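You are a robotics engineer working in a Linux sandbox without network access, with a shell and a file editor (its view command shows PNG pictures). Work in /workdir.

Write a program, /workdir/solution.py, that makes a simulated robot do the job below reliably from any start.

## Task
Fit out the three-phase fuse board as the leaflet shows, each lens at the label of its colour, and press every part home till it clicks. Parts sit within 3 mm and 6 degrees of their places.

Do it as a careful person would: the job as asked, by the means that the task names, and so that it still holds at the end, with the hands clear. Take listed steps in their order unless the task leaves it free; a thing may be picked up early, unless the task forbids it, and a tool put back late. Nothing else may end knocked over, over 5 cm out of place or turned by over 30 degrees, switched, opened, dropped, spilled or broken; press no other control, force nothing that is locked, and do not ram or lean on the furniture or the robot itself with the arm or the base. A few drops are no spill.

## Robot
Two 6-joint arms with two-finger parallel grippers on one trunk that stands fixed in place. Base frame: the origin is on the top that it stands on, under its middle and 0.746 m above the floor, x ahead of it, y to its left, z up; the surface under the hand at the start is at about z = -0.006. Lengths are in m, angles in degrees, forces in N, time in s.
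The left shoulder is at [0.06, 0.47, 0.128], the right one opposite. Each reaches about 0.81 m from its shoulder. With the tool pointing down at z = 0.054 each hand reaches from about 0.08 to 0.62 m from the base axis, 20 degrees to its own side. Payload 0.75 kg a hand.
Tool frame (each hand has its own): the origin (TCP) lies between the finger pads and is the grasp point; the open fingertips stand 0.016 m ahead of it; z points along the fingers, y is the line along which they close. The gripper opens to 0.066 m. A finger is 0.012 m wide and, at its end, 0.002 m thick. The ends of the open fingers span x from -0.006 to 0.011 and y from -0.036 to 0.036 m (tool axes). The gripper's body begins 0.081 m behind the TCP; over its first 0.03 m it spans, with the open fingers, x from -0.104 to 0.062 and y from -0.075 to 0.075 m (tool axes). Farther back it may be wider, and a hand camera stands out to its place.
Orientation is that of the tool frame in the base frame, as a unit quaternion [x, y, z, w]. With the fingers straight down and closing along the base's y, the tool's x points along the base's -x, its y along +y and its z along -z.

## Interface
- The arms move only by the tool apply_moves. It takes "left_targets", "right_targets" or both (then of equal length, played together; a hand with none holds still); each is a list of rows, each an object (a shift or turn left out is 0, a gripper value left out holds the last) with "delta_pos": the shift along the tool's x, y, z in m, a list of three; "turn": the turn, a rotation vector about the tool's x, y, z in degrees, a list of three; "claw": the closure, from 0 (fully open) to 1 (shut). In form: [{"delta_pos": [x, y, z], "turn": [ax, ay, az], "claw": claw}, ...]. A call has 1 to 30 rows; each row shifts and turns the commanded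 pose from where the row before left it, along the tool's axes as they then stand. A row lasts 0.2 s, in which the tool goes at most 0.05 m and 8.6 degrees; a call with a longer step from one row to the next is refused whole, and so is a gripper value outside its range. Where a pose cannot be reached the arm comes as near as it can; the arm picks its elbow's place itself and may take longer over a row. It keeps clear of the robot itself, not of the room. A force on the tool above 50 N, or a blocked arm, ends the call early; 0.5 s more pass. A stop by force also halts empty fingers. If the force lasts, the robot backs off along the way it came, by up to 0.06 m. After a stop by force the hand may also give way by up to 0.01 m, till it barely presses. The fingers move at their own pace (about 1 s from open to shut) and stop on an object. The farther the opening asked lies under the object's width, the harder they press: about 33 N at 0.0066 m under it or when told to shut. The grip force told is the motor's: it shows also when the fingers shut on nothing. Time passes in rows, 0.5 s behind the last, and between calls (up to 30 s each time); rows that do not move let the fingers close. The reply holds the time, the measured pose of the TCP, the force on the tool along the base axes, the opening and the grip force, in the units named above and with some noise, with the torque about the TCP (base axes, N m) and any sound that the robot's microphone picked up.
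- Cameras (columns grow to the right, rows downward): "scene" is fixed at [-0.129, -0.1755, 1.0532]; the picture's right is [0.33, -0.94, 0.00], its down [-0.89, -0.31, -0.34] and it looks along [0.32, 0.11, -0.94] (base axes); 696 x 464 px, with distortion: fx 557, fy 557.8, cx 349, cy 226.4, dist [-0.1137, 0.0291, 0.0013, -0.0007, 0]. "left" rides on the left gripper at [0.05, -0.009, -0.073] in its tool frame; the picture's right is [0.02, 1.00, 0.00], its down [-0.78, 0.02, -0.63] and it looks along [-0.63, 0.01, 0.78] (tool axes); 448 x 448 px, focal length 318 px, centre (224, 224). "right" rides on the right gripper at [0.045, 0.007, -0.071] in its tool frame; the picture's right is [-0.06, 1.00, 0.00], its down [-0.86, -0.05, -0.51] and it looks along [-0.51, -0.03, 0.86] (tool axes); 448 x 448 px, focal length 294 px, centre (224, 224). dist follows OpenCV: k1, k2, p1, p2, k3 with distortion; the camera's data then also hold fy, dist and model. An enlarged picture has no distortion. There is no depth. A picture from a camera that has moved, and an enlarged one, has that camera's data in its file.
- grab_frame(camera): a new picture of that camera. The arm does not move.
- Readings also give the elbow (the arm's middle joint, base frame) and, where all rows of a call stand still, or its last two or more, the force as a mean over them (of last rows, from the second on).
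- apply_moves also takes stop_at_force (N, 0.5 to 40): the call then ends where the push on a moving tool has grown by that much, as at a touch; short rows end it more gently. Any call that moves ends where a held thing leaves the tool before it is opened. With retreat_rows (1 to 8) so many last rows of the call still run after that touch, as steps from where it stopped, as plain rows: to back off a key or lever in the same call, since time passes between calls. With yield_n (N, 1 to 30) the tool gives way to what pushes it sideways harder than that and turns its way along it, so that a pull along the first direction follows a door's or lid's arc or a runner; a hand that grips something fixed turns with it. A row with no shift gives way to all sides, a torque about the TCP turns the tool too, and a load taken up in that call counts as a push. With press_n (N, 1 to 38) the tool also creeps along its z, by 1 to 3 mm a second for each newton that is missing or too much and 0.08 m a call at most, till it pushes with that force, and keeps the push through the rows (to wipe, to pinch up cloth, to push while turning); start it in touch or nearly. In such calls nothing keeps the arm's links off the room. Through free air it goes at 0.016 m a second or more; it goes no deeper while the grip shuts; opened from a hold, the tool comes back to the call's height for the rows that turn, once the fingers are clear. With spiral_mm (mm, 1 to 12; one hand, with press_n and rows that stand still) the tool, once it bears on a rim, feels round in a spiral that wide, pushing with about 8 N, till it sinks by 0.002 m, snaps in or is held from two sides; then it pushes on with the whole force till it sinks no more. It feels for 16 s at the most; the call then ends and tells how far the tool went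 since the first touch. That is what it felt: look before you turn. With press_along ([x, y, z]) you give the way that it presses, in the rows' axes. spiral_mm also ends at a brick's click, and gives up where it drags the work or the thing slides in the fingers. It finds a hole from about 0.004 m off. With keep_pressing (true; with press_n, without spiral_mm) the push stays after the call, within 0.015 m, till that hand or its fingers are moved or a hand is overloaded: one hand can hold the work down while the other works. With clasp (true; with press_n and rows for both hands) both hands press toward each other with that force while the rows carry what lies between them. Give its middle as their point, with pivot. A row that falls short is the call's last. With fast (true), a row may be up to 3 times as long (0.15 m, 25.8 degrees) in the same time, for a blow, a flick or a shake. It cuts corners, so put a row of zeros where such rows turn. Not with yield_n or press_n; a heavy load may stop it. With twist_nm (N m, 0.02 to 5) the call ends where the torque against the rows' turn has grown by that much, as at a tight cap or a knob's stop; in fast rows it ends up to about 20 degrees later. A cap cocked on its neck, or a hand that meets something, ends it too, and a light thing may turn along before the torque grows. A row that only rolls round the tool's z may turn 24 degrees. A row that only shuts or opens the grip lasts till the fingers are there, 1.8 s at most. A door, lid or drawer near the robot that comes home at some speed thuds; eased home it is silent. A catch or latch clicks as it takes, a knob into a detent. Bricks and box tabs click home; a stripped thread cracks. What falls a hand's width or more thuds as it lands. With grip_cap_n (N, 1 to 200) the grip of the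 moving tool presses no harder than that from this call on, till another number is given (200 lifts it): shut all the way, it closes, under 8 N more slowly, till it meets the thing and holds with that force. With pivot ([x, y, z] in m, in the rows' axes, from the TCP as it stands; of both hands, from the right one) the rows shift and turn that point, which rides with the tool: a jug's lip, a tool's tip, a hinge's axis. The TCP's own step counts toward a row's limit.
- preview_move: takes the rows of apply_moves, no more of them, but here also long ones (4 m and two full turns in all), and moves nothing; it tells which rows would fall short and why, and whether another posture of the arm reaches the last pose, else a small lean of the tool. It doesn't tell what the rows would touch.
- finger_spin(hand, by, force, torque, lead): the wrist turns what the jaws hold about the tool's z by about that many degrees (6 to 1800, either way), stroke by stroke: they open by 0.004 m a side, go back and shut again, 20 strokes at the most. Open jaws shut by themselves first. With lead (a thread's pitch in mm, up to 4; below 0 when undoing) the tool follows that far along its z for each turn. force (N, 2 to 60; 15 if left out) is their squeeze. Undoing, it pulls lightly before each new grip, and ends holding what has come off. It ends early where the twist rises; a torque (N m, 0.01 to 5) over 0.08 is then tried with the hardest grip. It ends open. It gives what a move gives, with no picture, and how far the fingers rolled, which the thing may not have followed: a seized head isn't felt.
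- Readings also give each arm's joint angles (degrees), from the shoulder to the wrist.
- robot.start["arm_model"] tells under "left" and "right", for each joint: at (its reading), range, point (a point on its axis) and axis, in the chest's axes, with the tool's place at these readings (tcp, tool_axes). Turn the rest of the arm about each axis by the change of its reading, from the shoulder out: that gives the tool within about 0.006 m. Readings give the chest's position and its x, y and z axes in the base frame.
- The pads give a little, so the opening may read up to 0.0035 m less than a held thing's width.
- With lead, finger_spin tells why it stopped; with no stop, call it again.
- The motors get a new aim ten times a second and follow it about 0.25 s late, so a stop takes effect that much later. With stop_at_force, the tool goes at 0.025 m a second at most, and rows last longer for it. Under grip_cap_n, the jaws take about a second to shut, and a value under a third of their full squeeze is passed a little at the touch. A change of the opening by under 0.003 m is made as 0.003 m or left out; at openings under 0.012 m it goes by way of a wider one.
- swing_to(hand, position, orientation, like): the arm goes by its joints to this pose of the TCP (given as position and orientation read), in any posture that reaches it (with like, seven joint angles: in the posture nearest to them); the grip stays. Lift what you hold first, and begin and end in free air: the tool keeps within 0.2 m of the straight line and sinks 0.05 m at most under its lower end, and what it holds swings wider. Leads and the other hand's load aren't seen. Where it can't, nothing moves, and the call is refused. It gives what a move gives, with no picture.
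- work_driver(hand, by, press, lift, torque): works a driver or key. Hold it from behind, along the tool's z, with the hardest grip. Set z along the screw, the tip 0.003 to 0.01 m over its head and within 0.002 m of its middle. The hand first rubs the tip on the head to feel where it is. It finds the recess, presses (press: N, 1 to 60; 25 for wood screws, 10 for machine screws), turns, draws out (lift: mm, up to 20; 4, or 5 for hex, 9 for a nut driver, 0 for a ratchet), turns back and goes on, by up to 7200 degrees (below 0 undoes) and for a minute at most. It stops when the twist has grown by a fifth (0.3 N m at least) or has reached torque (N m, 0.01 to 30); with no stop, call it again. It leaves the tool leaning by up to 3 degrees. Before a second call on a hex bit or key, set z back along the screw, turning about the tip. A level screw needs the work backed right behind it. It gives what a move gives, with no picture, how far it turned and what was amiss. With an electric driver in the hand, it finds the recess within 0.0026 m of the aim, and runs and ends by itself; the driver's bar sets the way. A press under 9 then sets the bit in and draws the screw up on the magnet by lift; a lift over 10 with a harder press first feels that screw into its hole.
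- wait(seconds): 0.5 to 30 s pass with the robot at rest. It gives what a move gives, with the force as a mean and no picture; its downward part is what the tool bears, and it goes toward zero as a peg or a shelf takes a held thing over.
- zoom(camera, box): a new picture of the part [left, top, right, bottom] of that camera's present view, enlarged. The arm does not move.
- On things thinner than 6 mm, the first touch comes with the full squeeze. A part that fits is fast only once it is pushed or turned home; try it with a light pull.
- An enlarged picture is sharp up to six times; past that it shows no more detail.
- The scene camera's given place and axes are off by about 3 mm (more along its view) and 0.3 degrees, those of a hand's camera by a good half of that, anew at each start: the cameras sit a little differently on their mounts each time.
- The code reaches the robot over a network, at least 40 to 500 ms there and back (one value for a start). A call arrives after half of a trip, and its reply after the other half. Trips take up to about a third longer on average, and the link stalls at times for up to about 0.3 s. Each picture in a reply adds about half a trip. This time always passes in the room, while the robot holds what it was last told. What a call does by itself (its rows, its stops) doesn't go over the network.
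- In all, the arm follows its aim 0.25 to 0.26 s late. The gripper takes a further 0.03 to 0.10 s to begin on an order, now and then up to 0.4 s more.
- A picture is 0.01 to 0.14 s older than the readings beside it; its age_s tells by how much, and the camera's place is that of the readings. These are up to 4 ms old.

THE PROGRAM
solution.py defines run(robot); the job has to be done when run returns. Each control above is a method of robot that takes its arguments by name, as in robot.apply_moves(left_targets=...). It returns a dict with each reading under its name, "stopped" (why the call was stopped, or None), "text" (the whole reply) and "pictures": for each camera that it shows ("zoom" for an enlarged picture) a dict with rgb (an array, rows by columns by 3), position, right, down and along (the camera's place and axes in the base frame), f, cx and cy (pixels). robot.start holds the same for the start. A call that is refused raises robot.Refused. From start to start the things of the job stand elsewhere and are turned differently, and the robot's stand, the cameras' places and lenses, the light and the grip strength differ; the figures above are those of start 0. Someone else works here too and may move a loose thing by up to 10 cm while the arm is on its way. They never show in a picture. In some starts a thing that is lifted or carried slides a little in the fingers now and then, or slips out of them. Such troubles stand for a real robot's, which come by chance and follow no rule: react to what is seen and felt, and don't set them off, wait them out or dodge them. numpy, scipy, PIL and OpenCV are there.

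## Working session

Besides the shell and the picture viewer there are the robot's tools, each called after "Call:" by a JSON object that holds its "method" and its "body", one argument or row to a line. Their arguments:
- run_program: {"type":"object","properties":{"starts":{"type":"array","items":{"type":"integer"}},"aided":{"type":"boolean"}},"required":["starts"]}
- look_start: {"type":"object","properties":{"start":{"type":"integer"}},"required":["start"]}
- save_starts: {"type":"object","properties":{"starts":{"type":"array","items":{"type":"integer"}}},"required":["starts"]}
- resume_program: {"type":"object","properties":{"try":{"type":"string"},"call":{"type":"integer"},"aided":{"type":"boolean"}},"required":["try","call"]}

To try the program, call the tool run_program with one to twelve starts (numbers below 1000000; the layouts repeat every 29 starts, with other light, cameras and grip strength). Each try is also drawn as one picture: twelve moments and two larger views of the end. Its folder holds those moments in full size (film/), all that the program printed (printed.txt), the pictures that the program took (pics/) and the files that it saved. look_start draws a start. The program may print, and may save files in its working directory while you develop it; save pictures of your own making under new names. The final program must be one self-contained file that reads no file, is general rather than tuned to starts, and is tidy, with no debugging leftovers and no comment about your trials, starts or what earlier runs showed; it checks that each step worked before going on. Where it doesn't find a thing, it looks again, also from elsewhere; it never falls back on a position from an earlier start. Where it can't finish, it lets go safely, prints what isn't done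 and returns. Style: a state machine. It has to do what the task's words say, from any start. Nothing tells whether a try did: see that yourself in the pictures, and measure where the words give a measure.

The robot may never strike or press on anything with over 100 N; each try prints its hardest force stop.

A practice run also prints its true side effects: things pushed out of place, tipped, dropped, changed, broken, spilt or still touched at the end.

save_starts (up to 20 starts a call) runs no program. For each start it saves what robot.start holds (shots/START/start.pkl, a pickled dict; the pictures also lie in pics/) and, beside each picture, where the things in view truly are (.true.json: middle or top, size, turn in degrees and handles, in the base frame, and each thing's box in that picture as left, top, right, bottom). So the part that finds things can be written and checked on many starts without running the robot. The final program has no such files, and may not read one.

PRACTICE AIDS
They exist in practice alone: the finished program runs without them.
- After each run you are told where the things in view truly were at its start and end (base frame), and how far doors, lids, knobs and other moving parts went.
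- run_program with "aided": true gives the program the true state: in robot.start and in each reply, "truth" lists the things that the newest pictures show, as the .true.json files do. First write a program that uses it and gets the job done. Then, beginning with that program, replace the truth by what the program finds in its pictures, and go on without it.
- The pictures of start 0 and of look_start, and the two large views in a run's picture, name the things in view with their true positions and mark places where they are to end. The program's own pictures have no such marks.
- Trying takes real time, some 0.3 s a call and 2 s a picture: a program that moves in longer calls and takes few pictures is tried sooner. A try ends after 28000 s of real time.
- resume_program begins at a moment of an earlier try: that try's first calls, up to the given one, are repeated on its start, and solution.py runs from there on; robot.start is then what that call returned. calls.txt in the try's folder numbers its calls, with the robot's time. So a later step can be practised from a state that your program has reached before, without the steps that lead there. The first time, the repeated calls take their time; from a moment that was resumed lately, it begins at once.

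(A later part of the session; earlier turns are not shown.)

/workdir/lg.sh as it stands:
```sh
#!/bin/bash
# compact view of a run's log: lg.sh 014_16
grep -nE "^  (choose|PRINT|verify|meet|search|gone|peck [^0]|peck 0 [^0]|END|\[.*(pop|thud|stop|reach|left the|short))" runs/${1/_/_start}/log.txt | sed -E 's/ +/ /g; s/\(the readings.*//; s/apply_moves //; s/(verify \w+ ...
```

Call:
{"method": "run_program", "body": {
  "starts": [7,40,41,42,43,44,45,46,47,48,49,50],
  "aided": true
}}

```text
start 7: the program ran to its end; ended at 703 s after 511 calls; force stops 0; side effects: none; picture: runs/016_start7/film.png
truly, at the start (base frame, m): porcelain fuse base middle [0.156, 0.161, 0.012], turned 11.0 degrees; porcelain fuse base middle [0.465, 0.206, 0.019], turned 69.0 degrees; porcelain fuse base middle [0.408, 0.02, 0.024], turned 86.0 degrees; panel lamp body middle [0.445, -0.232, 0.03], turned -105.0 degrees; panel lamp body middle [0.202, -0.327, 0.03], turned -50.0 degrees; panel lamp body middle [0.305, -0.374, 0.03], turned -108.0 degrees; porcelain fuse carrier middle [0.239, 0.223, 0.024], turned 1.0 degrees; porcelain fuse carrier middle [0.362, 0.251, 0.018], turned 112.0 degrees; porcelain fuse carrier middle [0.27, 0.052, 0.029], turned 85.0 degrees; lamp lens middle [0.213, -0.415, 0.021], turned -82.0 degrees; lamp lens middle [0.307, -0.291, 0.021], turned -98.0 degrees; lamp lens middle [0.214, -0.48, 0.021], turned 99.0 degrees; three-phase fuse board middle [0.32, -0.128, 0.03], turned -89.0 degrees; fuse board kit board middle [0.32, -0.128, 0.016], turned -89.0 degrees; fuse board leaflet middle [0.58, -0.111, 0.14], turned -90.0 degrees; yellow link lead middle [0.291, 0.362, 0.0]
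truly, at the end (base frame, m): porcelain fuse base middle [0.294, -0.196, 0.058], turned 91.0 degrees; porcelain fuse base middle [0.292, -0.061, 0.058], turned 91.0 degrees; porcelain fuse base middle [0.293, -0.129, 0.058], turned 91.0 degrees; panel lamp body middle [0.367, -0.06, 0.049], turned -104.0 degrees; panel lamp body middle [0.369, -0.195, 0.049], turned -49.0 degrees; panel lamp body middle [0.368, -0.127, 0.049], turned -93.0 degrees; porcelain fuse carrier middle [0.293, -0.129, 0.079], turned 91.0 degrees; porcelain fuse carrier middle [0.294, -0.196, 0.08], turned -89.0 degrees; porcelain fuse carrier middle [0.292, -0.061, 0.079], turned 91.0 degrees; lamp lens middle [0.367, -0.06, 0.071], turned 55.0 degrees; lamp lens middle [0.368, -0.127, 0.071], turned -157.0 degrees; lamp lens middle [0.369, -0.195, 0.071], turned -78.0 degrees; yellow link plug middle [0.24, 0.419, 0.003], turned 64.0 degrees; yellow link lead middle [0.286, -0.617, 0.0]; yellow link plug middle [0.202, -0.624, 0.003], turned 117.0 degrees; yellow link plug middle [0.248, -0.699, 0.003], turned 142.0 degrees

start 40: the program ran to its end; ended at 727 s after 507 calls; force stops 0; side effects: none; picture: runs/016_start40/film.png
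truly, at the start (base frame, m): porcelain fuse base middle [0.381, 0.264, 0.019], turned 141.0 degrees; porcelain fuse base middle [0.333, 0.17, 0.024], turned -91.0 degrees; porcelain fuse base middle [0.368, 0.076, 0.027], turned -120.0 degrees; panel lamp body middle [0.363, -0.262, 0.031], turned -9.0 degrees; panel lamp body middle [0.517, -0.356, 0.019], turned -156.0 degrees; panel lamp body middle [0.384, -0.416, 0.031], turned 57.0 degrees; porcelain fuse carrier middle [0.468, 0.204, 0.013], turned -176.0 degrees; porcelain fuse carrier middle [0.149, 0.198, 0.013], turned -180.0 degrees; porcelain fuse carrier middle [0.302, 0.044, 0.024], turned -94.0 degrees; lamp lens middle [0.279, -0.358, 0.021], turned 130.0 degrees; lamp lens middle [0.325, -0.492, 0.01], turned 81.0 degrees; lamp lens middle [0.32, -0.303, 0.021], turned 102.0 degrees; three-phase fuse board middle [0.352, -0.107, 0.03], turned -84.0 degrees; fuse board kit board middle [0.352, -0.107, 0.016], turned -84.0 degrees; yellow link lead middle [0.265, 0.351, 0.0]; fuse board leaflet middle [0.605, -0.086, 0.126], turned -88.0 degrees
truly, at the end (base frame, m): porcelain fuse base middle [0.319, -0.042, 0.058], turned 96.0 degrees; porcelain fuse base middle [0.332, -0.177, 0.058], turned 96.0 degrees; porcelain fuse base middle [0.326, -0.109, 0.058], turned 96.0 degrees; panel lamp body middle [0.394, -0.035, 0.049], turned 118.0 degrees; panel lamp body middle [0.4, -0.102, 0.049], turned 45.0 degrees; panel lamp body middle [0.407, -0.169, 0.049], turned 63.0 degrees; porcelain fuse carrier middle [0.319, -0.042, 0.08], turned -84.0 degrees; porcelain fuse carrier middle [0.332, -0.177, 0.079], turned -84.0 degrees; porcelain fuse carrier middle [0.325, -0.109, 0.079], turned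 96.0 degrees; lamp lens middle [0.394, -0.035, 0.071], turned -104.0 degrees; lamp lens middle [0.4, -0.102, 0.071], turned 27.0 degrees; lamp lens middle [0.407, -0.169, 0.071], turned 109.0 degrees; yellow link plug middle [0.241, 0.417, 0.003], turned 62.0 degrees; yellow link plug middle [0.179, 0.384, 0.003], turned 60.0 degrees; yellow link lead middle [0.265, 0.351, 0.0]; yellow link plug middle [0.237, -0.64, 0.003], turned 116.0 degrees

start 41: the program ran to its end; ended at 784 s after 484 calls; force stops 0; side effects: none; picture: runs/016_start41/film.png
truly, at the start (base frame, m): porcelain fuse base middle [0.471, 0.209, 0.014], turned -125.0 degrees; porcelain fuse base middle [0.385, 0.148, 0.022], turned -99.0 degrees; porcelain fuse base middle [0.367, 0.069, 0.019], turned 99.0 degrees; panel lamp body middle [0.501, -0.323, 0.026], turned 42.0 degrees; panel lamp body middle [0.263, -0.222, 0.026], turned -153.0 degrees; panel lamp body middle [0.551, -0.405, 0.015], turned 56.0 degrees; porcelain fuse carrier middle [0.318, 0.211, 0.019], turned 6.0 degrees; porcelain fuse carrier middle [0.188, 0.154, 0.014], turned 112.0 degrees; porcelain fuse carrier middle [0.292, 0.039, 0.025], turned -168.0 degrees; lamp lens middle [0.326, -0.332, 0.016], turned 106.0 degrees; lamp lens middle [0.365, -0.539, 0.005], turned 49.0 degrees; lamp lens middle [0.322, -0.426, 0.016], turned 169.0 degrees; three-phase fuse board middle [0.369, -0.136, 0.025], turned -83.0 degrees; fuse board kit board middle [0.369, -0.136, 0.011], turned -83.0 degrees; yellow link plug middle [0.216, 0.335, -0.002], turned 109.0 degrees; fuse board leaflet middle [0.623, -0.101, 0.121], turned -83.0 degrees
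truly, at the end (base frame, m): porcelain fuse base middle [0.342, -0.139, 0.053], turned 97.0 degrees; porcelain fuse base middle [0.351, -0.206, 0.053], turned -83.0 degrees; porcelain fuse base middle [0.334, -0.072, 0.053], turned 97.0 degrees; panel lamp body middle [0.409, -0.063, 0.045], turned 170.0 degrees; panel lamp body middle [0.417, -0.13, 0.045], turned 139.0 degrees; panel lamp body middle [0.425, -0.197, 0.045], turned 132.0 degrees; porcelain fuse carrier middle [0.335, -0.072, 0.075], turned 97.0 degrees; porcelain fuse carrier middle [0.342, -0.139, 0.075], turned 97.0 degrees; porcelain fuse carrier middle [0.35, -0.206, 0.075], turned -83.0 degrees; lamp lens middle [0.409, -0.063, 0.066], turned -6.0 degrees; lamp lens middle [0.417, -0.13, 0.066], turned -154.0 degrees; lamp lens middle [0.425, -0.197, 0.066], turned 54.0 degrees; yellow link plug middle [0.182, 0.422, -0.002], turned 94.0 degrees; yellow link lead middle [0.271, 0.397, -0.005]; yellow link plug middle [0.216, 0.335, -0.002], turned 109.0 degrees; yellow link plug middle [0.288, -0.687, -0.002], turned 64.0 degrees

start 42: the program ran to its end; ended at 747 s after 489 calls; force stops 0; side effects: none; picture: runs/016_start42/film.png
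truly, at the start (base frame, m): porcelain fuse base middle [0.467, 0.327, 0.014], turned -107.0 degrees; porcelain fuse base middle [0.198, 0.309, 0.015], turned 89.0 degrees; porcelain fuse base middle [0.417, 0.214, 0.022], turned 34.0 degrees; panel lamp body middle [0.462, -0.188, 0.026], turned -175.0 degrees; panel lamp body middle [0.365, -0.377, 0.026], turned 3.0 degrees; panel lamp body middle [0.235, -0.223, 0.026], turned -36.0 degrees; porcelain fuse carrier middle [0.2, 0.248, 0.019], turned 53.0 degrees; porcelain fuse carrier middle [0.335, 0.39, 0.014], turned 40.0 degrees; porcelain fuse carrier middle [0.303, 0.207, 0.019], turned 22.0 degrees; lamp lens middle [0.282, -0.186, 0.017], turned -3.0 degrees; lamp lens middle [0.222, -0.345, 0.017], turned -64.0 degrees; lamp lens middle [0.274, -0.261, 0.017], turned 62.0 degrees; three-phase fuse board middle [0.333, -0.008, 0.026], turned -89.0 degrees; fuse board kit board middle [0.333, -0.008, 0.011], turned -89.0 degrees; fuse board leaflet middle [0.589, -0.004, 0.136], turned -89.0 degrees; yellow link plug middle [0.25, 0.524, -0.003], turned 71.0 degrees
truly, at the end (base frame, m): porcelain fuse base middle [0.306, -0.008, 0.055], turned -89.0 degrees; porcelain fuse base middle [0.307, -0.079, 0.055], turned -89.0 degrees; porcelain fuse base middle [0.305, 0.062, 0.055], turned -89.0 degrees; panel lamp body middle [0.383, 0.063, 0.046], turned -15.0 degrees; panel lamp body middle [0.384, -0.007, 0.046], turned -28.0 degrees; panel lamp body middle [0.385, -0.078, 0.046], turned 175.0 degrees; porcelain fuse carrier middle [0.306, -0.008, 0.077], turned -89.0 degrees; porcelain fuse carrier middle [0.307, -0.079, 0.077], turned -89.0 degrees; porcelain fuse carrier middle [0.304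, 0.062, 0.077], turned -89.0 degrees; lamp lens middle [0.383, 0.063, 0.069], turned -44.0 degrees; lamp lens middle [0.384, -0.007, 0.069], turned -34.0 degrees; lamp lens middle [0.385, -0.078, 0.069], turned -87.0 degrees; yellow link plug middle [0.252, -0.508, -0.003], turned 51.0 degrees; yellow link plug middle [0.25, 0.524, -0.003], turned 71.0 degrees; yellow link plug middle [0.214, 0.555, -0.003], turned 100.0 degrees; yellow link lead middle [0.304, 0.551, -0.005]

start 43: the program ran to its end; ended at 701 s after 471 calls; force stops 0; side effects: none; picture: runs/016_start43/film.png
truly, at the start (base frame, m): porcelain fuse base middle [0.286, 0.351, 0.012], turned -100.0 degrees; porcelain fuse base middle [0.573, 0.234, 0.015], turned 2.0 degrees; porcelain fuse base middle [0.415, 0.155, 0.027], turned 129.0 degrees; panel lamp body middle [0.445, -0.292, 0.031], turned -74.0 degrees; panel lamp body middle [0.181, -0.212, 0.014], turned -101.0 degrees; panel lamp body middle [0.427, -0.408, 0.031], turned 67.0 degrees; porcelain fuse carrier middle [0.193, -0.043, 0.018], turned -130.0 degrees; porcelain fuse carrier middle [0.471, 0.349, 0.016], turned 45.0 degrees; porcelain fuse carrier middle [0.324, 0.087, 0.024], turned -111.0 degrees; lamp lens middle [0.247, -0.317, 0.021], turned 118.0 degrees; lamp lens middle [0.203, -0.346, 0.021], turned 154.0 degrees; lamp lens middle [0.303, -0.256, 0.021], turned 123.0 degrees; three-phase fuse board middle [0.356, -0.071, 0.031], turned -94.0 degrees; fuse board kit board middle [0.356, -0.071, 0.016], turned -94.0 degrees; fuse board leaflet middle [0.611, -0.056, 0.131], turned -96.0 degrees; yellow link lead middle [0.33, 0.416, 0.001]
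truly, at the end (base frame, m): porcelain fuse base middle [0.327, -0.069, 0.06], turned 86.0 degrees; porcelain fuse base middle [0.322, -0.141, 0.06], turned 86.0 degrees; porcelain fuse base middle [0.333, 0.003, 0.06], turned 86.0 degrees; panel lamp body middle [0.413, -0.003, 0.051], turned 26.0 degrees; panel lamp body middle [0.401, -0.147, 0.051], turned -160.0 degrees; panel lamp body middle [0.407, -0.075, 0.051], turned 63.0 degrees; porcelain fuse carrier middle [0.322, -0.141, 0.084], turned 86.0 degrees; porcelain fuse carrier middle [0.327, -0.069, 0.083], turned 86.0 degrees; porcelain fuse carrier middle [0.333, 0.003, 0.083], turned 86.0 degrees; lamp lens middle [0.413, -0.003, 0.074], turned 98.0 degrees; lamp lens middle [0.407, -0.075, 0.074], turned 150.0 degrees; lamp lens middle [0.401, -0.147, 0.074], turned -32.0 degrees; yellow link plug middle [0.27, 0.461, 0.001], turned 47.0 degrees; yellow link plug middle [0.255, 0.42, 0.001], turned 76.0 degrees; yellow link plug middle [0.186, -0.544, 0.001], turned 82.0 degrees; yellow link lead middle [0.33, 0.416, 0.001]

start 44: the program ran to its end; ended at 738 s after 484 calls; force stops 0; side effects: none; picture: runs/016_start44/film.png
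truly, at the start (base frame, m): porcelain fuse base middle [0.54, 0.244, 0.012], turned -168.0 degrees; porcelain fuse base middle [0.436, 0.238, 0.024], turned 97.0 degrees; porcelain fuse base middle [0.421, 0.163, 0.024], turned 46.0 degrees; panel lamp body middle [0.339, -0.208, 0.028], turned -21.0 degrees; panel lamp body middle [0.285, -0.34, 0.028], turned 111.0 degrees; panel lamp body middle [0.215, -0.18, 0.028], turned 159.0 degrees; porcelain fuse carrier middle [0.352, 0.277, 0.021], turned 99.0 degrees; porcelain fuse carrier middle [0.313, 0.14, 0.021], turned 70.0 degrees; lamp lens middle [0.279, -0.184, 0.018], turned 2.0 degrees; lamp lens middle [0.245, -0.421, 0.006], turned 70.0 degrees; lamp lens middle [0.227, -0.279, 0.018], turned 142.0 degrees; three-phase fuse board middle [0.345, -0.023, 0.028], turned -97.0 degrees; fuse board kit board middle [0.345, -0.023, 0.013], turned -97.0 degrees; fuse board leaflet middle [0.605, -0.068, 0.131], turned -95.0 degrees; yellow link lead middle [0.346, 0.497, -0.001]; yellow link plug middle [0.293, 0.497, -0.001], turned 78.0 degrees
truly, at the end (base frame, m): porcelain fuse base middle [0.309, -0.092, 0.057], turned -97.0 degrees; porcelain fuse base middle [0.318, -0.02, 0.057], turned -96.0 degrees; porcelain fuse base middle [0.326, 0.051, 0.057], turned 84.0 degrees; panel lamp body middle [0.405, 0.042, 0.048], turned 8.0 degrees; panel lamp body middle [0.397, -0.029, 0.048], turned -46.0 degrees; panel lamp body middle [0.389, -0.101, 0.048], turned 153.0 degrees; porcelain fuse carrier middle [0.309, -0.092, 0.08], turned 83.0 degrees; porcelain fuse carrier middle [0.317, -0.02, 0.081], turned 84.0 degrees; porcelain fuse carrier middle [0.325, 0.051, 0.08], turned 84.0 degrees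; lamp lens middle [0.405, 0.042, 0.071], turned -27.0 degrees; lamp lens middle [0.397, -0.03, 0.071], turned -74.0 degrees; lamp lens middle [0.389, -0.101, 0.071], turned 154.0 degrees; yellow link plug middle [0.26, 0.499, -0.001], turned 59.0 degrees; yellow link plug middle [0.293, 0.497, -0.001], turned 78.0 degrees; yellow link plug middle [0.229, -0.532, -0.001], turned 49.0 degrees; yellow link lead middle [0.346, 0.497, -0.001]

start 45: the program ran to its end; ended at 852 s after 632 calls; force stops 0; side effects: none; picture: runs/016_start45/film.png
truly, at the start (base frame, m): porcelain fuse base middle [0.511, 0.099, 0.01], turned 171.0 degrees; porcelain fuse base middle [0.18, 0.072, 0.01], turned -140.0 degrees; porcelain fuse base middle [0.4, -0.009, 0.021], turned -75.0 degrees; panel lamp body middle [0.297, -0.308, 0.028], turned -176.0 degrees; panel lamp body middle [0.381, -0.514, 0.028], turned 120.0 degrees; panel lamp body middle [0.085, -0.273, 0.012], turned 126.0 degrees; porcelain fuse carrier middle [0.356, 0.22, 0.014], turned 144.0 degrees; porcelain fuse carrier middle [0.466, 0.223, 0.01], turned 84.0 degrees; porcelain fuse carrier middle [0.283, 0.025, 0.027], turned 168.0 degrees; lamp lens middle [0.258, -0.368, 0.019], turned -79.0 degrees; lamp lens middle [0.213, -0.528, 0.008], turned -131.0 degrees; lamp lens middle [0.232, -0.436, 0.019], turned 119.0 degrees; three-phase fuse board middle [0.324, -0.158, 0.028], turned -95.0 degrees; fuse board leaflet middle [0.561, -0.23, 0.119], turned -94.0 degrees; fuse board kit board middle [0.324, -0.158, 0.014], turned -95.0 degrees; yellow link lead middle [0.214, -0.649, -0.002]
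truly, at the end (base frame, m): porcelain fuse base middle [0.298, -0.157, 0.055], turned 85.0 degrees; porcelain fuse base middle [0.292, -0.223, 0.055], turned 85.0 degrees; porcelain fuse base middle [0.303, -0.09, 0.055], turned 85.0 degrees; panel lamp body middle [0.366, -0.229, 0.047], turned 164.0 degrees; panel lamp body middle [0.371, -0.163, 0.047], turned 115.0 degrees; panel lamp body middle [0.377, -0.096, 0.047], turned -25.0 degrees; porcelain fuse carrier middle [0.297, -0.157, 0.076], turned 85.0 degrees; porcelain fuse carrier middle [0.303, -0.09, 0.076], turned -95.0 degrees; porcelain fuse carrier middle [0.292, -0.223, 0.076], turned -95.0 degrees; lamp lens middle [0.377, -0.096, 0.068], turned -128.0 degrees; lamp lens middle [0.371, -0.163, 0.068], turned -180.0 degrees; lamp lens middle [0.366, -0.229, 0.068], turned -171.0 degrees; yellow link plug middle [0.261, 0.434, 0.001], turned 67.0 degrees; yellow link lead middle [0.346, 0.387, -0.002]; yellow link plug middle [0.289, 0.325, 0.001], turned 114.0 degrees; yellow link lead middle [0.214, -0.649, -0.002]

start 46: the program did not end by itself; ended at 111 s after 60 calls; force stops 0; side effects: none; picture: runs/016_start46/film.png
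truly, at the start (base frame, m): porcelain fuse base middle [0.281, 0.424, 0.016], turned -169.0 degrees; porcelain fuse base middle [0.193, 0.386, 0.022], turned 135.0 degrees; porcelain fuse base middle [0.412, 0.273, 0.023], turned 37.0 degrees; panel lamp body middle [0.472, -0.162, 0.028], turned -66.0 degrees; panel lamp body middle [0.334, -0.291, 0.028], turned 116.0 degrees; panel lamp body middle [0.466, -0.26, 0.028], turned 95.0 degrees; porcelain fuse carrier middle [0.136, 0.287, 0.013], turned 151.0 degrees; porcelain fuse carrier middle [0.337, 0.284, 0.025], turned 42.0 degrees; porcelain fuse carrier middle [0.272, 0.222, 0.027], turned 108.0 degrees; lamp lens middle [0.267, -0.235, 0.018], turned -153.0 degrees; lamp lens middle [0.26, -0.317, 0.018], turned 10.0 degrees; lamp lens middle [0.318, -0.157, 0.018], turned 134.0 degrees; three-phase fuse board middle [0.34, 0.044, 0.028], turned -84.0 degrees; fuse board kit board middle [0.34, 0.044, 0.013], turned -84.0 degrees; fuse board leaflet middle [0.589, 0.137, 0.13], turned -84.0 degrees; yellow link plug middle [0.222, 0.552, -0.001], turned 99.0 degrees
truly, at the end (base frame, m): porcelain fuse base middle [0.281, 0.424, 0.016], turned -169.0 degrees; porcelain fuse base middle [0.193, 0.386, 0.022], turned 135.0 degrees; porcelain fuse base middle [0.412, 0.273, 0.023], turned 37.0 degrees; panel lamp body middle [0.472, -0.162, 0.028], turned -66.0 degrees; panel lamp body middle [0.334, -0.291, 0.028], turned 116.0 degrees; panel lamp body middle [0.466, -0.26, 0.028], turned 95.0 degrees; porcelain fuse carrier middle [0.136, 0.287, 0.013], turned 151.0 degrees; porcelain fuse carrier middle [0.337, 0.284, 0.025], turned 42.0 degrees; porcelain fuse carrier middle [0.272, 0.222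, 0.027], turned 108.0 degrees; lamp lens middle [0.267, -0.235, 0.018], turned -153.0 degrees; lamp lens middle [0.26, -0.317, 0.018], turned 10.0 degrees; lamp lens middle [0.318, -0.157, 0.018], turned 134.0 degrees; yellow link plug middle [0.222, 0.552, -0.001], turned 99.0 degrees; yellow link lead middle [0.256, 0.607, -0.004]; yellow link plug middle [0.168, 0.588, -0.001], turned 97.0 degrees; yellow link lead middle [0.318, -0.402, -0.004]

start 47: the program ran to its end; ended at 764 s after 499 calls; force stops 0; side effects: none; picture: runs/016_start47/film.png
truly, at the start (base frame, m): porcelain fuse base middle [0.396, 0.332, 0.02], turned -90.0 degrees; porcelain fuse base middle [0.497, 0.326, 0.012], turned 71.0 degrees; porcelain fuse base middle [0.433, 0.18, 0.017], turned 115.0 degrees; panel lamp body middle [0.445, -0.196, 0.024], turned -69.0 degrees; panel lamp body middle [0.217, -0.106, 0.024], turned 149.0 degrees; panel lamp body middle [0.326, -0.335, 0.024], turned -55.0 degrees; porcelain fuse carrier middle [0.18, 0.256, 0.006], turned 137.0 degrees; porcelain fuse carrier middle [0.346, 0.413, 0.005], turned -125.0 degrees; porcelain fuse carrier middle [0.345, 0.188, 0.017], turned -138.0 degrees; lamp lens middle [0.19, -0.286, 0.003], turned -148.0 degrees; lamp lens middle [0.204, -0.359, 0.009], turned -53.0 degrees; lamp lens middle [0.297, -0.164, 0.014], turned 81.0 degrees; three-phase fuse board middle [0.345, 0.009, 0.024], turned -90.0 degrees; fuse board kit board middle [0.345, 0.009, 0.009], turned -90.0 degrees; fuse board leaflet middle [0.613, 0.016, 0.127], turned -91.0 degrees; yellow link plug middle [0.21, -0.502, -0.005], turned 82.0 degrees
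truly, at the end (base frame, m): porcelain fuse base middle [0.316, 0.008, 0.053], turned -89.0 degrees; porcelain fuse base middle [0.316, 0.078, 0.053], turned 91.0 degrees; porcelain fuse base middle [0.317, -0.063, 0.053], turned -90.0 degrees; panel lamp body middle [0.395, 0.008, 0.044], turned 7.0 degrees; panel lamp body middle [0.394, 0.079, 0.044], turned 16.0 degrees; panel lamp body middle [0.395, -0.062, 0.044], turned -56.0 degrees; porcelain fuse carrier middle [0.316, 0.078, 0.075], turned 91.0 degrees; porcelain fuse carrier middle [0.316, 0.008, 0.075], turned -89.0 degrees; porcelain fuse carrier middle [0.317, -0.063, 0.075], turned -90.0 degrees; lamp lens middle [0.394, 0.079, 0.066], turned 92.0 degrees; lamp lens middle [0.395, 0.008, 0.066], turned 102.0 degrees; lamp lens middle [0.395, -0.062, 0.066], turned 71.0 degrees; yellow link plug middle [0.21, -0.502, -0.005], turned 82.0 degrees; yellow link plug middle [0.258, 0.545, -0.005], turned 132.0 degrees; yellow link lead middle [0.311, -0.522, -0.008]; yellow link lead middle [0.302, 0.543, -0.001]

start 48: the program ran to its end; ended at 702 s after 451 calls; force stops 0; side effects: none; picture: runs/016_start48/film.png
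truly, at the start (base frame, m): porcelain fuse base middle [0.495, 0.247, 0.012], turned -160.0 degrees; porcelain fuse base middle [0.313, 0.36, 0.018], turned -174.0 degrees; porcelain fuse base middle [0.422, 0.159, 0.026], turned 98.0 degrees; panel lamp body middle [0.352, -0.219, 0.032], turned -8.0 degrees; panel lamp body middle [0.406, -0.32, 0.03], turned 25.0 degrees; panel lamp body middle [0.394, -0.372, 0.03], turned -59.0 degrees; porcelain fuse carrier middle [0.395, 0.371, 0.012], turned 97.0 degrees; porcelain fuse carrier middle [0.137, -0.035, 0.012], turned 15.0 degrees; porcelain fuse carrier middle [0.311, 0.151, 0.023], turned -45.0 degrees; lamp lens middle [0.248, -0.314, 0.02], turned 36.0 degrees; lamp lens middle [0.192, -0.27, 0.02], turned 149.0 degrees; lamp lens middle [0.26, -0.269, 0.02], turned -134.0 degrees; three-phase fuse board middle [0.311, -0.028, 0.03], turned -94.0 degrees; fuse board kit board middle [0.311, -0.028, 0.015], turned -94.0 degrees; fuse board leaflet middle [0.566, -0.039, 0.13], turned -97.0 degrees; yellow link plug middle [0.221, 0.462, 0.002], turned 102.0 degrees
truly, at the end (base frame, m): porcelain fuse base middle [0.288, 0.044, 0.058], turned 86.0 degrees; porcelain fuse base middle [0.279, -0.096, 0.058], turned 87.0 degrees; porcelain fuse base middle [0.284, -0.026, 0.058], turned 86.0 degrees; panel lamp body middle [0.365, 0.039, 0.05], turned 93.0 degrees; panel lamp body middle [0.361, -0.031, 0.05], turned 23.0 degrees; panel lamp body middle [0.357, -0.101, 0.05], turned -63.0 degrees; porcelain fuse carrier middle [0.288, 0.044, 0.081], turned -94.0 degrees; porcelain fuse carrier middle [0.279, -0.096, 0.081], turned -93.0 degrees; porcelain fuse carrier middle [0.284, -0.026, 0.081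], turned -94.0 degrees; lamp lens middle [0.365, 0.039, 0.072], turned 47.0 degrees; lamp lens middle [0.361, -0.031, 0.072], turned 146.0 degrees; lamp lens middle [0.357, -0.101, 0.072], turned -130.0 degrees; yellow link plug middle [0.221, 0.462, 0.002], turned 102.0 degrees; yellow link lead middle [0.288, 0.511, -0.001]; yellow link plug middle [0.192, -0.516, 0.002], turned 110.0 degrees; yellow link lead middle [0.261, -0.536, -0.001]

start 49: the program ran to its end; ended at 802 s after 593 calls; force stops 0; side effects: none; picture: runs/016_start49/film.png
truly, at the start (base frame, m): porcelain fuse base middle [0.34, 0.275, 0.017], turned 43.0 degrees; porcelain fuse base middle [0.524, 0.206, 0.013], turned -180.0 degrees; porcelain fuse base middle [0.448, 0.055, 0.022], turned 106.0 degrees; panel lamp body middle [0.305, -0.327, 0.029], turned -98.0 degrees; panel lamp body middle [0.427, -0.501, 0.017], turned -117.0 degrees; panel lamp body middle [0.183, -0.275, 0.017], turned 87.0 degrees; porcelain fuse carrier middle [0.25, 0.27, 0.02], turned 43.0 degrees; porcelain fuse carrier middle [0.175, 0.136, 0.015], turned -137.0 degrees; porcelain fuse carrier middle [0.292, 0.081, 0.028], turned 21.0 degrees; lamp lens middle [0.231, -0.388, 0.019], turned 159.0 degrees; lamp lens middle [0.315, -0.255, 0.019], turned 173.0 degrees; three-phase fuse board middle [0.341, -0.108, 0.028], turned -93.0 degrees; fuse board kit board middle [0.341, -0.108, 0.014], turned -93.0 degrees; fuse board leaflet middle [0.598, -0.132, 0.125], turned -90.0 degrees; yellow link plug middle [0.293, 0.397, 0.001], turned 144.0 degrees
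truly, at the end (base frame, m): porcelain fuse base middle [0.318, -0.037, 0.057], turned -92.0 degrees; porcelain fuse base middle [0.312, -0.176, 0.057], turned -93.0 degrees; porcelain fuse base middle [0.315, -0.107, 0.057], turned 88.0 degrees; panel lamp body middle [0.395, -0.041, 0.048], turned 20.0 degrees; panel lamp body middle [0.391, -0.11, 0.048], turned -119.0 degrees; panel lamp body middle [0.388, -0.179, 0.048], turned 85.0 degrees; porcelain fuse carrier middle [0.311, -0.176, 0.079], turned 87.0 degrees; porcelain fuse carrier middle [0.314, -0.107, 0.079], turned 88.0 degrees; porcelain fuse carrier middle [0.318, -0.037, 0.079], turned -92.0 degrees; lamp lens middle [0.395, -0.041, 0.07], turned 157.0 degrees; lamp lens middle [0.391, -0.11, 0.07], turned 84.0 degrees; lamp lens middle [0.388, -0.179, 0.07], turned 144.0 degrees; yellow link plug middle [0.279, 0.44, 0.001], turned 124.0 degrees; yellow link plug middle [0.293, 0.397, 0.001], turned 144.0 degrees; yellow link lead middle [0.353, 0.452, -0.002]; yellow link plug middle [0.197, -0.589, 0.001], turned 51.0 degrees

start 50: the program ran to its end; ended at 676 s after 508 calls; force stops 1, the hardest at 50 N; side effects: none; picture: runs/016_start50/film.png
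truly, at the start (base frame, m): porcelain fuse base middle [0.418, 0.382, 0.022], turned -74.0 degrees; porcelain fuse base middle [0.262, 0.33, 0.022], turned 158.0 degrees; porcelain fuse base middle [0.42, 0.27, 0.024], turned 165.0 degrees; panel lamp body middle [0.314, -0.135, 0.028], turned -171.0 degrees; panel lamp body middle [0.378, -0.314, 0.029], turned -132.0 degrees; panel lamp body middle [0.078, -0.056, 0.011], turned 79.0 degrees; porcelain fuse carrier middle [0.317, 0.426, 0.01], turned 70.0 degrees; porcelain fuse carrier middle [0.489, 0.407, 0.016], turned 139.0 degrees; porcelain fuse carrier middle [0.319, 0.226, 0.027], turned -28.0 degrees; lamp lens middle [0.259, -0.113, 0.018], turned -76.0 degrees; lamp lens middle [0.204, -0.346, 0.007], turned 127.0 degrees; lamp lens middle [0.185, -0.26, 0.018], turned 132.0 degrees; three-phase fuse board middle [0.341, 0.038, 0.027], turned -98.0 degrees; fuse board kit board middle [0.341, 0.038, 0.013], turned -98.0 degrees; fuse board leaflet middle [0.599, 0.038, 0.13], turned -96.0 degrees
truly, at the end (base frame, m): porcelain fuse base middle [0.315, 0.042, 0.056], turned -98.0 degrees; porcelain fuse base middle [0.306, -0.026, 0.056], turned 82.0 degrees; porcelain fuse base middle [0.324, 0.109, 0.056], turned 82.0 degrees; panel lamp body middle [0.381, -0.036, 0.047], turned -29.0 degrees; panel lamp body middle [0.39, 0.032, 0.047], turned -95.0 degrees; panel lamp body middle [0.399, 0.099, 0.047], turned -64.0 degrees; porcelain fuse carrier middle [0.305, -0.026, 0.077], turned 82.0 degrees; porcelain fuse carrier middle [0.315, 0.042, 0.078], turned -98.0 degrees; porcelain fuse carrier middle [0.324, 0.109, 0.077], turned -98.0 degrees; lamp lens middle [0.399, 0.099, 0.069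], turned 134.0 degrees; lamp lens middle [0.39, 0.032, 0.069], turned 150.0 degrees; lamp lens middle [0.381, -0.036, 0.069], turned 124.0 degrees; yellow link lead middle [0.254, -0.458, -0.002]; yellow link plug middle [0.203, -0.525, 0.0], turned 109.0 degrees; yellow link plug middle [0.172, -0.415, 0.0], turned 60.0 degrees; yellow link plug middle [0.267, 0.561, 0.0], turned 89.0 degrees
```

```bash
cd /workdir && grep -v '^ *$' runs/016_start46/printed.txt | tail -12 | cut -c1-200; tail -5 runs/016_start46/log.txt; for s in 7 40 41 42 43 44 45 47 48 49 50; do echo "== $s: $(grep -c 'set down' runs/016_start$s/log.txt) downs, $(grep -c 'STATE press' runs/016_start$s/log.txt) presses"; ./lg.sh 016_$s | grep -v -E "choose|search|True|END|All twelve" | tr '\n' '|' | cut -c1-700; echo; done
```

```text
  part base None [204 385 25] 3.58 0.97 base 0 [11.2 -1.2 2.9]
  part base None [292 424 17] 20.4 0.9 base 20 [11.1 -0.4 1.4]
  part lens 0 [278 -236 24] 1.43 1 lens 0 [10.5 -0.8 5.6]
  part lens 1 [271 -315 24] 1.31 1 lens 0 [11.0 1.9 5.6]
60 t101 STATE choose
== 7: 4 downs, 0 presses
151: peck 1.5 0|158: peck -1.5 0|165: PRINT insert: the fuse base does not enter its seat|523: peck 1.5 0|529: peck -1.5 0|

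== 40: 5 downs, 0 presses
120: peck 1.5 0|459: peck 1.5 0|466: peck -1.5 0|

== 41: 5 downs, 0 presses
364: peck 1.5 0|371: peck -1.5 0|

== 42: 3 downs, 1 presses
98: [ 102 ['left hand out of reach, approached as far as the arm can: row 1 (row 1: the arm is stretched; short by 0.0 m and 3.0 d|188: [ 182 ["right hand out of reach, approached as far as the arm can: row 1 (row 1: the arm can't take that pose from this postu|191: verify lamp False 0.91|352: peck 1.5 0|358: peck -1.5 0|494: peck 1.5 0|500: peck -1.5 0|

== 43: 5 downs, 0 presses
157: meet y(-24,14)p163 y(0,13)p0 ([-54 3 121 -126 45 139] 36.5) ([52 -1 121 109 38 62] 32.8)|314: peck 1.5 0|

== 44: 3 downs, 3 presses
199: verify lamp False 0.85|418: verify lens False 1|490: verify lens False 0.97|

== 45: 5 downs, 0 presses
93: peck 1.5 0|99: peck -1.5 0|149: peck 1.5 0|156: peck -1.5 0|163: PRINT insert: the fuse base does not enter its seat|182: peck 1.5 0|189: peck -1.5 0|196: peck 0 1.2|203: peck 0 -1.2|236: [ 246 ['stopped in row 6 (right hand): the held thing left the tool; the commanded pose is now the measured one']|237: PRINT grasp: the right arm was stopped|285: peck 1.5 0|291: peck -1.5 0|327: peck 1.5 0|580: peck 1.5 0|586: peck -1.5 0|

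== 47: 5 downs, 0 presses
116: [ 118 ['stopped in row 6 (left hand): the held thing left the tool; the commanded pose is now the measured one']|117: PRINT grasp: the left arm was stopped|468: [ 438 ["right hand out of reach, approached as far as the arm can: row 2 (row 2: the arm would meet the robot's body; short b|469: PRINT grasp: the right arm was stopped|500: [ 469 ["right hand out of reach, approached as far as the arm can: row 1 (row 1: the arm can't take that pose from this postu|

== 48: 3 downs, 1 presses
184: verify lamp False 0.84|

== 49: 6 downs, 1 presses
75: [ 77 ['stopped in row 6 (left hand): the held thing left the tool; the commanded pose is now the measured one']|76: PRINT set_down: the left arm was stopped on its way|469: peck 1.5 0|475: peck -1.5 0|525: [ 486 ["right hand out of reach, approached as far as the arm can: row 3 (row 3: the arm would meet the robot's body; short b|526: PRINT grasp: the right arm was stopped|533: [ 493 ["right hand out of reach, approached as far as the arm can: row 1 (row 1: the arm would meet the robot's body; short b|534: PRINT grasp: the right arm was stopped|541: [ 500 ["right hand out of reach, approached as far as the arm can: row 1 (row 1: the arm would meet the robot's body; short b|542: PRINT gra

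== 50: 2 downs, 3 presses
124: peck 1.5 0|159: peck 1.5 0|165: peck -1.5 0|412: verify lens False 0.99|450: [ 426 ['stopped in row 1 (right hand): the force on the tool passed its limit at 50 N |453: verify lens False 0.96|477: meet y(-1,5)p165 x(0,6)p0 ([83 7 123 -133 55 148] 27.3) ([-43 26 82 -77 87 23] 38.8)|507: [ 486 ['heard: pop']|510: verify lens False 1|
```

```bash
cd /workdir && ls runs/016_start46/ | head -70 | tr '\n' ' '; wc runs/016_start46/printed.txt; tail -c 1500 runs/016_start46/printed.txt; head -24 runs/016_start46/log.txt | cut -c1-170; tail -3 runs/016_start46/calls.txt | cut -c1-200
```

```text
calls.txt film film.png log.txt pics printed.txt solution.py v0006_find.jpg v0021_scan.jpg v0022_zoom.jpg v0023_zoom.jpg v0024_zoom.jpg v0025_zoom.jpg v0028_scan.jpg v0029_zoom.jpg v0030_zoom.jpg v0031_zoom.jpg v0032_zoom.jpg v0033_zoom.jpg v0034_zoom.jpg v0035_zoom.jpg v0036_zoom.jpg v0037_zoom.jpg v0038_zoom.jpg v0040_scan.jpg v0041_zoom.jpg v0042_zoom.jpg v0043_zoom.jpg v0044_zoom.jpg v0045_zoom.jpg v0047_scan.jpg v0048_zoom.jpg v0049_zoom.jpg v0050_zoom.jpg v0051_zoom.jpg v0054_scan.jpg v0055_zoom.jpg v0056_zoom.jpg v0057_zoom.jpg v0058_zoom.jpg v0059_zoom.jpg v0060_zoom.jpg 0 0 0 runs/016_start46/printed.txt
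0 t0 STATE locate
  tips left 0.97 [1.6 0.4 1.0]
  tips right 1 [-0.2 0.4 -1.0]
  find 0.89
6 t10 STATE calibrate
  cal left 0.91 1 3.3 [345 48 51] 98.0 [-0.0 0.1 -0.2 0.1 -1.6 -0.9]
  cal left 1 2 3.31 [346 44 46] 99.5 [0.0 0.1 -0.1 -0.2 -2.3 -0.9]
  cal left 1 3 6.25 [345 43 46] 99.6 [0.1 0.0 -0.3 -0.7 -2.4 -0.0]
  cal right 0.95 1 11.1 [350 45 49] 99.5 [0.6 0.3 0.2 -1.3 -3.9 1.5]
  cal right 0.97 2 2.19 [349 46 48] 99.5 [0.4 0.2 0.1 -0.8 -3.9 1.3]
  cal right 1 3 1.4 [349 46 49] 99.3 [0.3 0.1 0.1 -0.5 -4.1 1.0]
  labels (0 1 2) [2.2 0.0 -0.7 -1.4 4.2 -3.3 -0.3 -0.9 2.2]
19 t39 STATE survey
  recognise lamp 2.36 0.84 200.0 1 [0.48 -0.16 0.02]
  recognise lamp 1.16 0.88 223.7 1 [0.47 -0.26 0.02]
  recognise lens 0.16 1 73.7 1 [0.33 -0.16 0.02]
  recognise lamp 0.27 0.8 179.7 1 [0.35 -0.29 0.02]
  recognise base 169.2 0.77 95.0 0.61 [0.30 0.41 0.02]
  recognise base 3.27 0.92 208.9 1 [0.41 0.29 0.02]
  recognise base 16.5 0.81 117.3 0.62 [0.30 0.44 0.01]
  recognise lens 99.9 0.21 -34.7 1 [0.37 0.17 0.03]
  recognise carrier 0.62 0.83 20.0 0.19 [0.37 0.26 0.02]
  recognise base 17.6 0.58 67.0 0.65 [0.31 0.39 0.02]
  recognise lens 101.7 0.24 -24.8 1 [0.42 0.17 0.05]
58 107.0 s zoom
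59 108.5 s zoom
60 110.2 s zoom
```

```bash
cd /workdir && cat exp/t_cover.py rv.py; cat src/g_terrain.py; free -m; cat /sys/fs/cgroup/memory.max 2>/dev/null; grep END runs/016_start*/log.txt | cut -c1-90
```

```text
import sys,time; sys.path.insert(0,'/workdir')
from rv import *
KIND={'porcelain fuse base':'base','panel lamp body':'lamp','porcelain fuse carrier':'carrier','lamp lens':'lens'}
class P: pass
def desc(G):
    c=apply(G,PAD)/MM; ax='xyz'[np.abs(G[:3,1]).argmax()]
    return f"{ax}({c[0]:.0f},{c[1]:.0f},{c[2]:.0f})p{angle(G[:3,2],-Z):.0f}"
emp={k:[] for k in ORDER}; boards=[]
for f in sorted(glob.glob('/workdir/shots/*/pics/000_scene.true.json')):
    d=json.load(open(f)); d=d if isinstance(d,list) else d['things']
    b=[t for t in d if t['name']=='three-phase fuse board'][0]; s=b['size'][0]/0.24
    B=pose(rot((b['yaw']+90)*Z),np.array(b['centre'])+[0,0,0.02*s]); boards.append((f.split('/')[3],B,s))
    for t in d:
        if t['name'] in KIND: emp[KIND[t['name']]].append((apply(inv(B),np.array(t['centre']))/s,t['tilt'],np.array(t['centre'])))
if __name__=='__main__':
  if sys.argv[1]=='emp':
    for k in emp:
        a=np.array([e[0] for e in emp[k]]); w=np.array([e[2] for e in emp[k]]); print(k,len(a),a.min(0),a.max(0),w.min(0),w.max(0),dict(zip(*[x.tolist() for x in np.unique([e[1] for e in emp[k]],return_counts=True)])))
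    sys.exit()
  rng=np.random.default_rng(int(sys.argv[1])); tot={}
  for i in rng.choice(len(boards),int(sys.argv[2]),replace=False):
    st,B,s=boards[i]; r=P(); r.start=pickle.load(open(f'/workdir/shots/{st}/start.pkl','rb'))
    arms=[Arm(r,'left'),Arm(r,'right')]; b=Bench(arms,Calibration(arms,B,s)); b.leaflet={k:shift([0.155,0.22*k,0]) for k in SIDES}; b.rebuild()
    for kind in sys.argv[3:] or ORDER:
        ro=Routes(kind,b,arms); sh=b.shapes[kind]; on={c:ro.onward(None,c) for c in range(3)}; ro.onward=lambda p,c:on[c]; n=0
        while n<60:
            p0,tilt,_=emp[kind][rng.integers(len(emp[kind]))]
            tilt=min(LEVEL_RESTS[kind],key=lambda t:abs(t-tilt))
            if tilt==0 and kind in('base','carrier'): continue
            c=apply(B,p0*s+[*rng.normal(size=2)*0.025,0]); R=rot(rng.uniform(0,360)*Z)@rot(tilt*X); T=pose(R,c-R@sh.middle)
            pts=apply(T,sh.point); T=shift(b.fixed.depth(pts)*Z)@T; low=apply(T,sh.hull)[:,2].min()
            if abs(low-b.fixed.height(c))>0.001 or low>B[2,3]-0.03: continue
            n+=1; p=P(); p.kind=kind; p.T=T; col=rng.integers(3); cost,arm,S,G,w=ro.best_pick(p,col)
            tot.setdefault((kind,tilt),[]).append(cost)
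            if not np.isfinite(cost): print(st,kind,tilt,'col',col,'w',c[:2],'b',apply(inv(B),c)[:2]/s,'zdir',(B[:3,:3].T@R)[:2,2],'onward',[np.isfinite(on[col][0][a]).sum() for a in arms])
  for k,v in sorted(tot.items()): v=np.array(v); print(k,len(v),'inf',np.isinf(v).sum(),np.percentile(np.minimum(v,999),[50,90,99]))
"""reload a logged view: rv.load('014_28',262) -> view, record, bench-like"""
import pickle,glob,json,numpy as np,cv2,os,importlib,sys
from PIL import Image
import subprocess
src=''.join(open(f).read() for f in sorted(glob.glob('/workdir/src/*.py')))
src='\n'.join(l for l in src.split('\n') if not l.rstrip().endswith('#D'))
exec(compile(src,'sol','exec'))
np.set_printoptions(precision=2,suppress=True,linewidth=200)
_c={}
def logof(run):
    d='/workdir/runs/'+run.replace('_','_start')
    if d not in _c: _c[d]=pickle.load(open(d+'/log.pkl','rb'))
    return d,_c[d]
def load(run,n,tag=None):
    d,L=logof(run)
    rec=[v for v in L['views'] if v['n']==n and tag in (None,v['tag'])][0]
    f=sorted(glob.glob(f"{d}/pics/*.png"),key=lambda f:int(os.path.basename(f).split('_')[0]))[2+rec['pic']]
    j=json.load(open(f[:-4]+'.json'))
    j['rgb']=np.array(Image.open(f).convert('RGB'))
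    v=View(j,rec['T']); v.raw=j['rgb']
    v.covered=v.silhouette(finger_shape(rec['opening']),rec['tool'],v.f/50)
    return v,rec
def draw(view,items,k=2,box=None,gamma=0.6):
    im=(255*(view.raw/255.)**gamma).astype(np.uint8)
    im=np.ascontiguousarray(cv2.resize(im,None,fx=k,fy=k,interpolation=cv2.INTER_CUBIC)[...,::-1])
    for (shape,T),col in zip(items,[(255,0,255),(0,255,255),(255,255,0),(0,0,255)]*5):
        idx,_=shape.outline(apply(inv(T),view.T[:3,3]))
        for u,v in (view.project(apply(T,shape.point[idx]))+0.5)*k-0.5:
            if abs(u)<5000 and abs(v)<5000: cv2.circle(im,(int(u*8),int(v*8)),7,col,-1,cv2.LINE_AA,3)
    if box is not None:
        c,h=box; c=np.clip(np.array(c),h,448-h).astype(int)
        im=im[int((c[1]-h)*k):int((c[1]+h)*k),int((c[0]-h)*k):int((c[0]+h)*k)]
    return im
def grid(ims,n,path='/workdir/tmp/m.png'):
    h=max(i.shape[0] for i in ims); w=max(i.shape[1] for i in ims)
    ims=[np.pad(i,((0,h-i.shape[0]),(0,w-i.shape[1]),(0,0))) for i in ims]
    ims+= [np.zeros_like(ims[0])]*(-len(ims)%n)
    cv2.imwrite(path,np.vstack([np.hstack(ims[i:i+n]) for i in range(0,len(ims),n)]))


# ---------------------------------------------------------------- keeping clear

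class Terrain:
    """The heights of the things on the table, on a grid."""

    CELL, CORNER, SIZE = 2.5 * MM, np.array([-0.25, -0.9]), np.array([460, 720])

    def __init__(self, level, things):
        heights = np.full(self.SIZE, level, np.float32)
        for shape, T in things:
            for corners, planes in zip(shape.corners, shape.planes):
                window = tuple(slice(index.min(), index.max() + 1) for index in self.cells(apply(T, corners)))
                places = np.moveaxis(np.mgrid[window], 0, -1) * self.CELL + self.CORNER
                planes = planes @ inv(T) + [0, 0, 1e-9, 0]
                cuts = -(places @ planes[:, :2].T + planes[:, 3]) / planes[:, 2]
                top, bottom = cuts[..., planes[:, 2] > 0].min(-1), cuts[..., planes[:, 2] < 0].max(-1)
                heights[window] = np.maximum(heights[window], np.where(top > bottom, top, level))
        self.maps = {0: heights}

    def cells(self, points):
        index = np.clip((points[..., :2] - self.CORNER) / self.CELL + 0.5, 0, self.SIZE - 1).astype(int)
        return index[..., 0], index[..., 1]

    def height(self, points, margin=0):
        """The height of the highest thing within margin mm of each point."""
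        if margin not in self.maps:
            self.maps[margin] = grown(self.maps[0], margin * MM / self.CELL)
        return self.maps[margin][self.cells(points)]

    def depth(self, points, margin=0):
        """How far the lowest of a set of points lies under that height."""
        return (self.height(points, margin) - points[..., 2]).max(-1)


def ring(corners, z):
    """Points round a level polygon that is mirrored in y."""
    corners = np.array(corners + [(x, -y) for x, y in corners[::-1]], float)
    points = [np.linspace(a, b, int(norm(b - a) / 25) + 1, endpoint=False)
              for a, b in zip(corners, np.roll(corners, -1, 0))]
    return np.insert(np.vstack(points), 2, z, 1)


HAND_POINTS = MM * np.vstack([ring([(28, 60), (-26, 60)], -50), ring([(62, 18), (25, 75), (-35, 75)], -70),
                              ring([(-50, 70), (-108, 32)], -86), ring([(35, 50), (-112, 32)], -140),
                              ring([(40, 40), (-40, 40)], -200)])
# Balls round the hand (x, y, z, radius) that have to keep clear of the robot's feet.
HAND_BALLS = MM * np.array([(0, 36, 10, 13), (0, -36, 10, 13), (15, 68, -104, 31), (15, -68, -104, 31),
                            (-66, 0, -113, 53), (8, 0, -167, 33)])


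def body_gap(arm, q):
    """How far the hand keeps from its arm's foot and from the mast's."""
    balls = apply(arm.kin.tool(q), HAND_BALLS[:, :3])
    posts = ((arm.kin.shoulder[:2], 0.017, 0.117), (arm.kin.shoulder[:2], 0.094, 0.064), (0, 0.068, 0.047))
    return np.min([np.hypot(norm(balls[..., :2] - place), np.maximum(balls[..., 2] - top, 0)) - radius - HAND_BALLS[:, 3]
                   for place, top, radius in posts], (0, -1))


def finger_points(opening):
    """Points on the two fingers, for one opening or for each of several."""
    tip, root = FINGER[0].reshape(2, 4, 3)
    levels = tip + np.array([0, 0.1, 0.22, 0.38, 0.62, 1])[:, None, None] * (root - tip)
    points = MM * np.concatenate([levels, (levels[:, :2] + levels[:, 2:]) / 2], 1).reshape(-1, 3)
    points = points + np.asarray(opening)[..., None, None] / 2 * Y
    return np.concatenate([points, points * [1, -1, 1]], -2)


def clear_path(arm, goal, terrain, load):
    """Joint readings that lead to goal, with the shoulder raised so far that the hand passes over things."""
    points = np.vstack([HAND_POINTS, finger_points(WIDEST), load])
    raises = np.arange(0, 40, 1.5)[:, None] * np.eye(6)[1]
    straight = np.linspace(arm.q, goal, 30)
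    bulge = np.sin(np.linspace(0, np.pi, 30))[:, None] * [0, 1, 1, 1, 1, 0]
    found = []
    for drawn_in in (0, 0.4, 0.8):
        paths = (straight + drawn_in * bulge * (arm.home - straight))[:, None] - raises
        depths = np.maximum(terrain.depth(apply(arm.true_pose(paths), points), 18), -body_gap(arm, paths)) + 0.014
        costs = 1000 * np.maximum(depths, 0) + raises[:, 1] / 10 + 1000 * (paths[..., 1] < arm.kin.limits[1, 0] + 3)
        best = costs.argmin(1)
        best = np.minimum(np.maximum.accumulate(best), np.maximum.accumulate(best[::-1])[::-1])
        found.append((costs.min(1).max() + 2 * drawn_in, paths[np.arange(30), best]))
    path = min(found, key=lambda each: each[0])[1]
    return np.vstack([np.maximum(path, arm.kin.limits[:, 0] + 2), goal])


def viewpoint(arm, target, distance, terrain, way=-Z):
    """Joint readings at which the hand's camera looks at target about that way, and their cost."""
    leans = [0 * Z] + [rot(a * Z) @ X * lean for lean in (12, 24, 36) for a in range(0, 360, 30)]
    R = (rot(leans)[:, None] @ rot(np.arange(0, 360, 20)[:, None] * Z) @ DOWN).reshape(-1, 3, 3)
    rays = R @ unit(np.array([0, -0.2, 1]))
    tools = pose(R, target - distance * rays) @ inv(arm.mount)
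    q, room = arm.joints(tools)
    blocked = terrain.depth(apply(tools, np.vstack([HAND_POINTS, finger_points(WIDEST)])), 18) > -0.02
    costs = angle(rays, way) + 0.08 * np.abs(q - arm.q).max(1) + 1000 * (blocked | (room < 8) | (body_gap(arm, q) < 0.02))
    return q[costs.argmin()], costs.min()
               total        used        free      shared  buff/cache   available
Mem:            3984         360        3419          13         435        3623
Swap:              0           0           0
runs/016_start40/log.txt:  END 727.3 cpu 118.5 real 1033.1 pics 140
runs/016_start41/log.txt:  END 783.5 cpu 106.7 real 1054.5 pics 124
runs/016_start42/log.txt:  END 747.1 cpu 100.9 real 1053.5 pics 130
runs/016_start43/log.txt:  END 700.5 cpu 109.0 real 997.1 pics 129
runs/016_start44/log.txt:  END 738.3 cpu 101.4 real 1010.0 pics 124
runs/016_start45/log.txt:  END 851.5 cpu 130.1 real 1164.4 pics 169
runs/016_start47/log.txt:  END 764.0 cpu 106.4 real 1029.3 pics 128
runs/016_start48/log.txt:  END 701.7 cpu 94.2 real 989.5 pics 121
runs/016_start49/log.txt:  END 802.1 cpu 129.1 real 1086.3 pics 173
runs/016_start50/log.txt:  END 675.9 cpu 101.7 real 966.7 pics 133
runs/016_start7/log.txt:  END 702.6 cpu 98.4 real 1011.6 pics 131
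```

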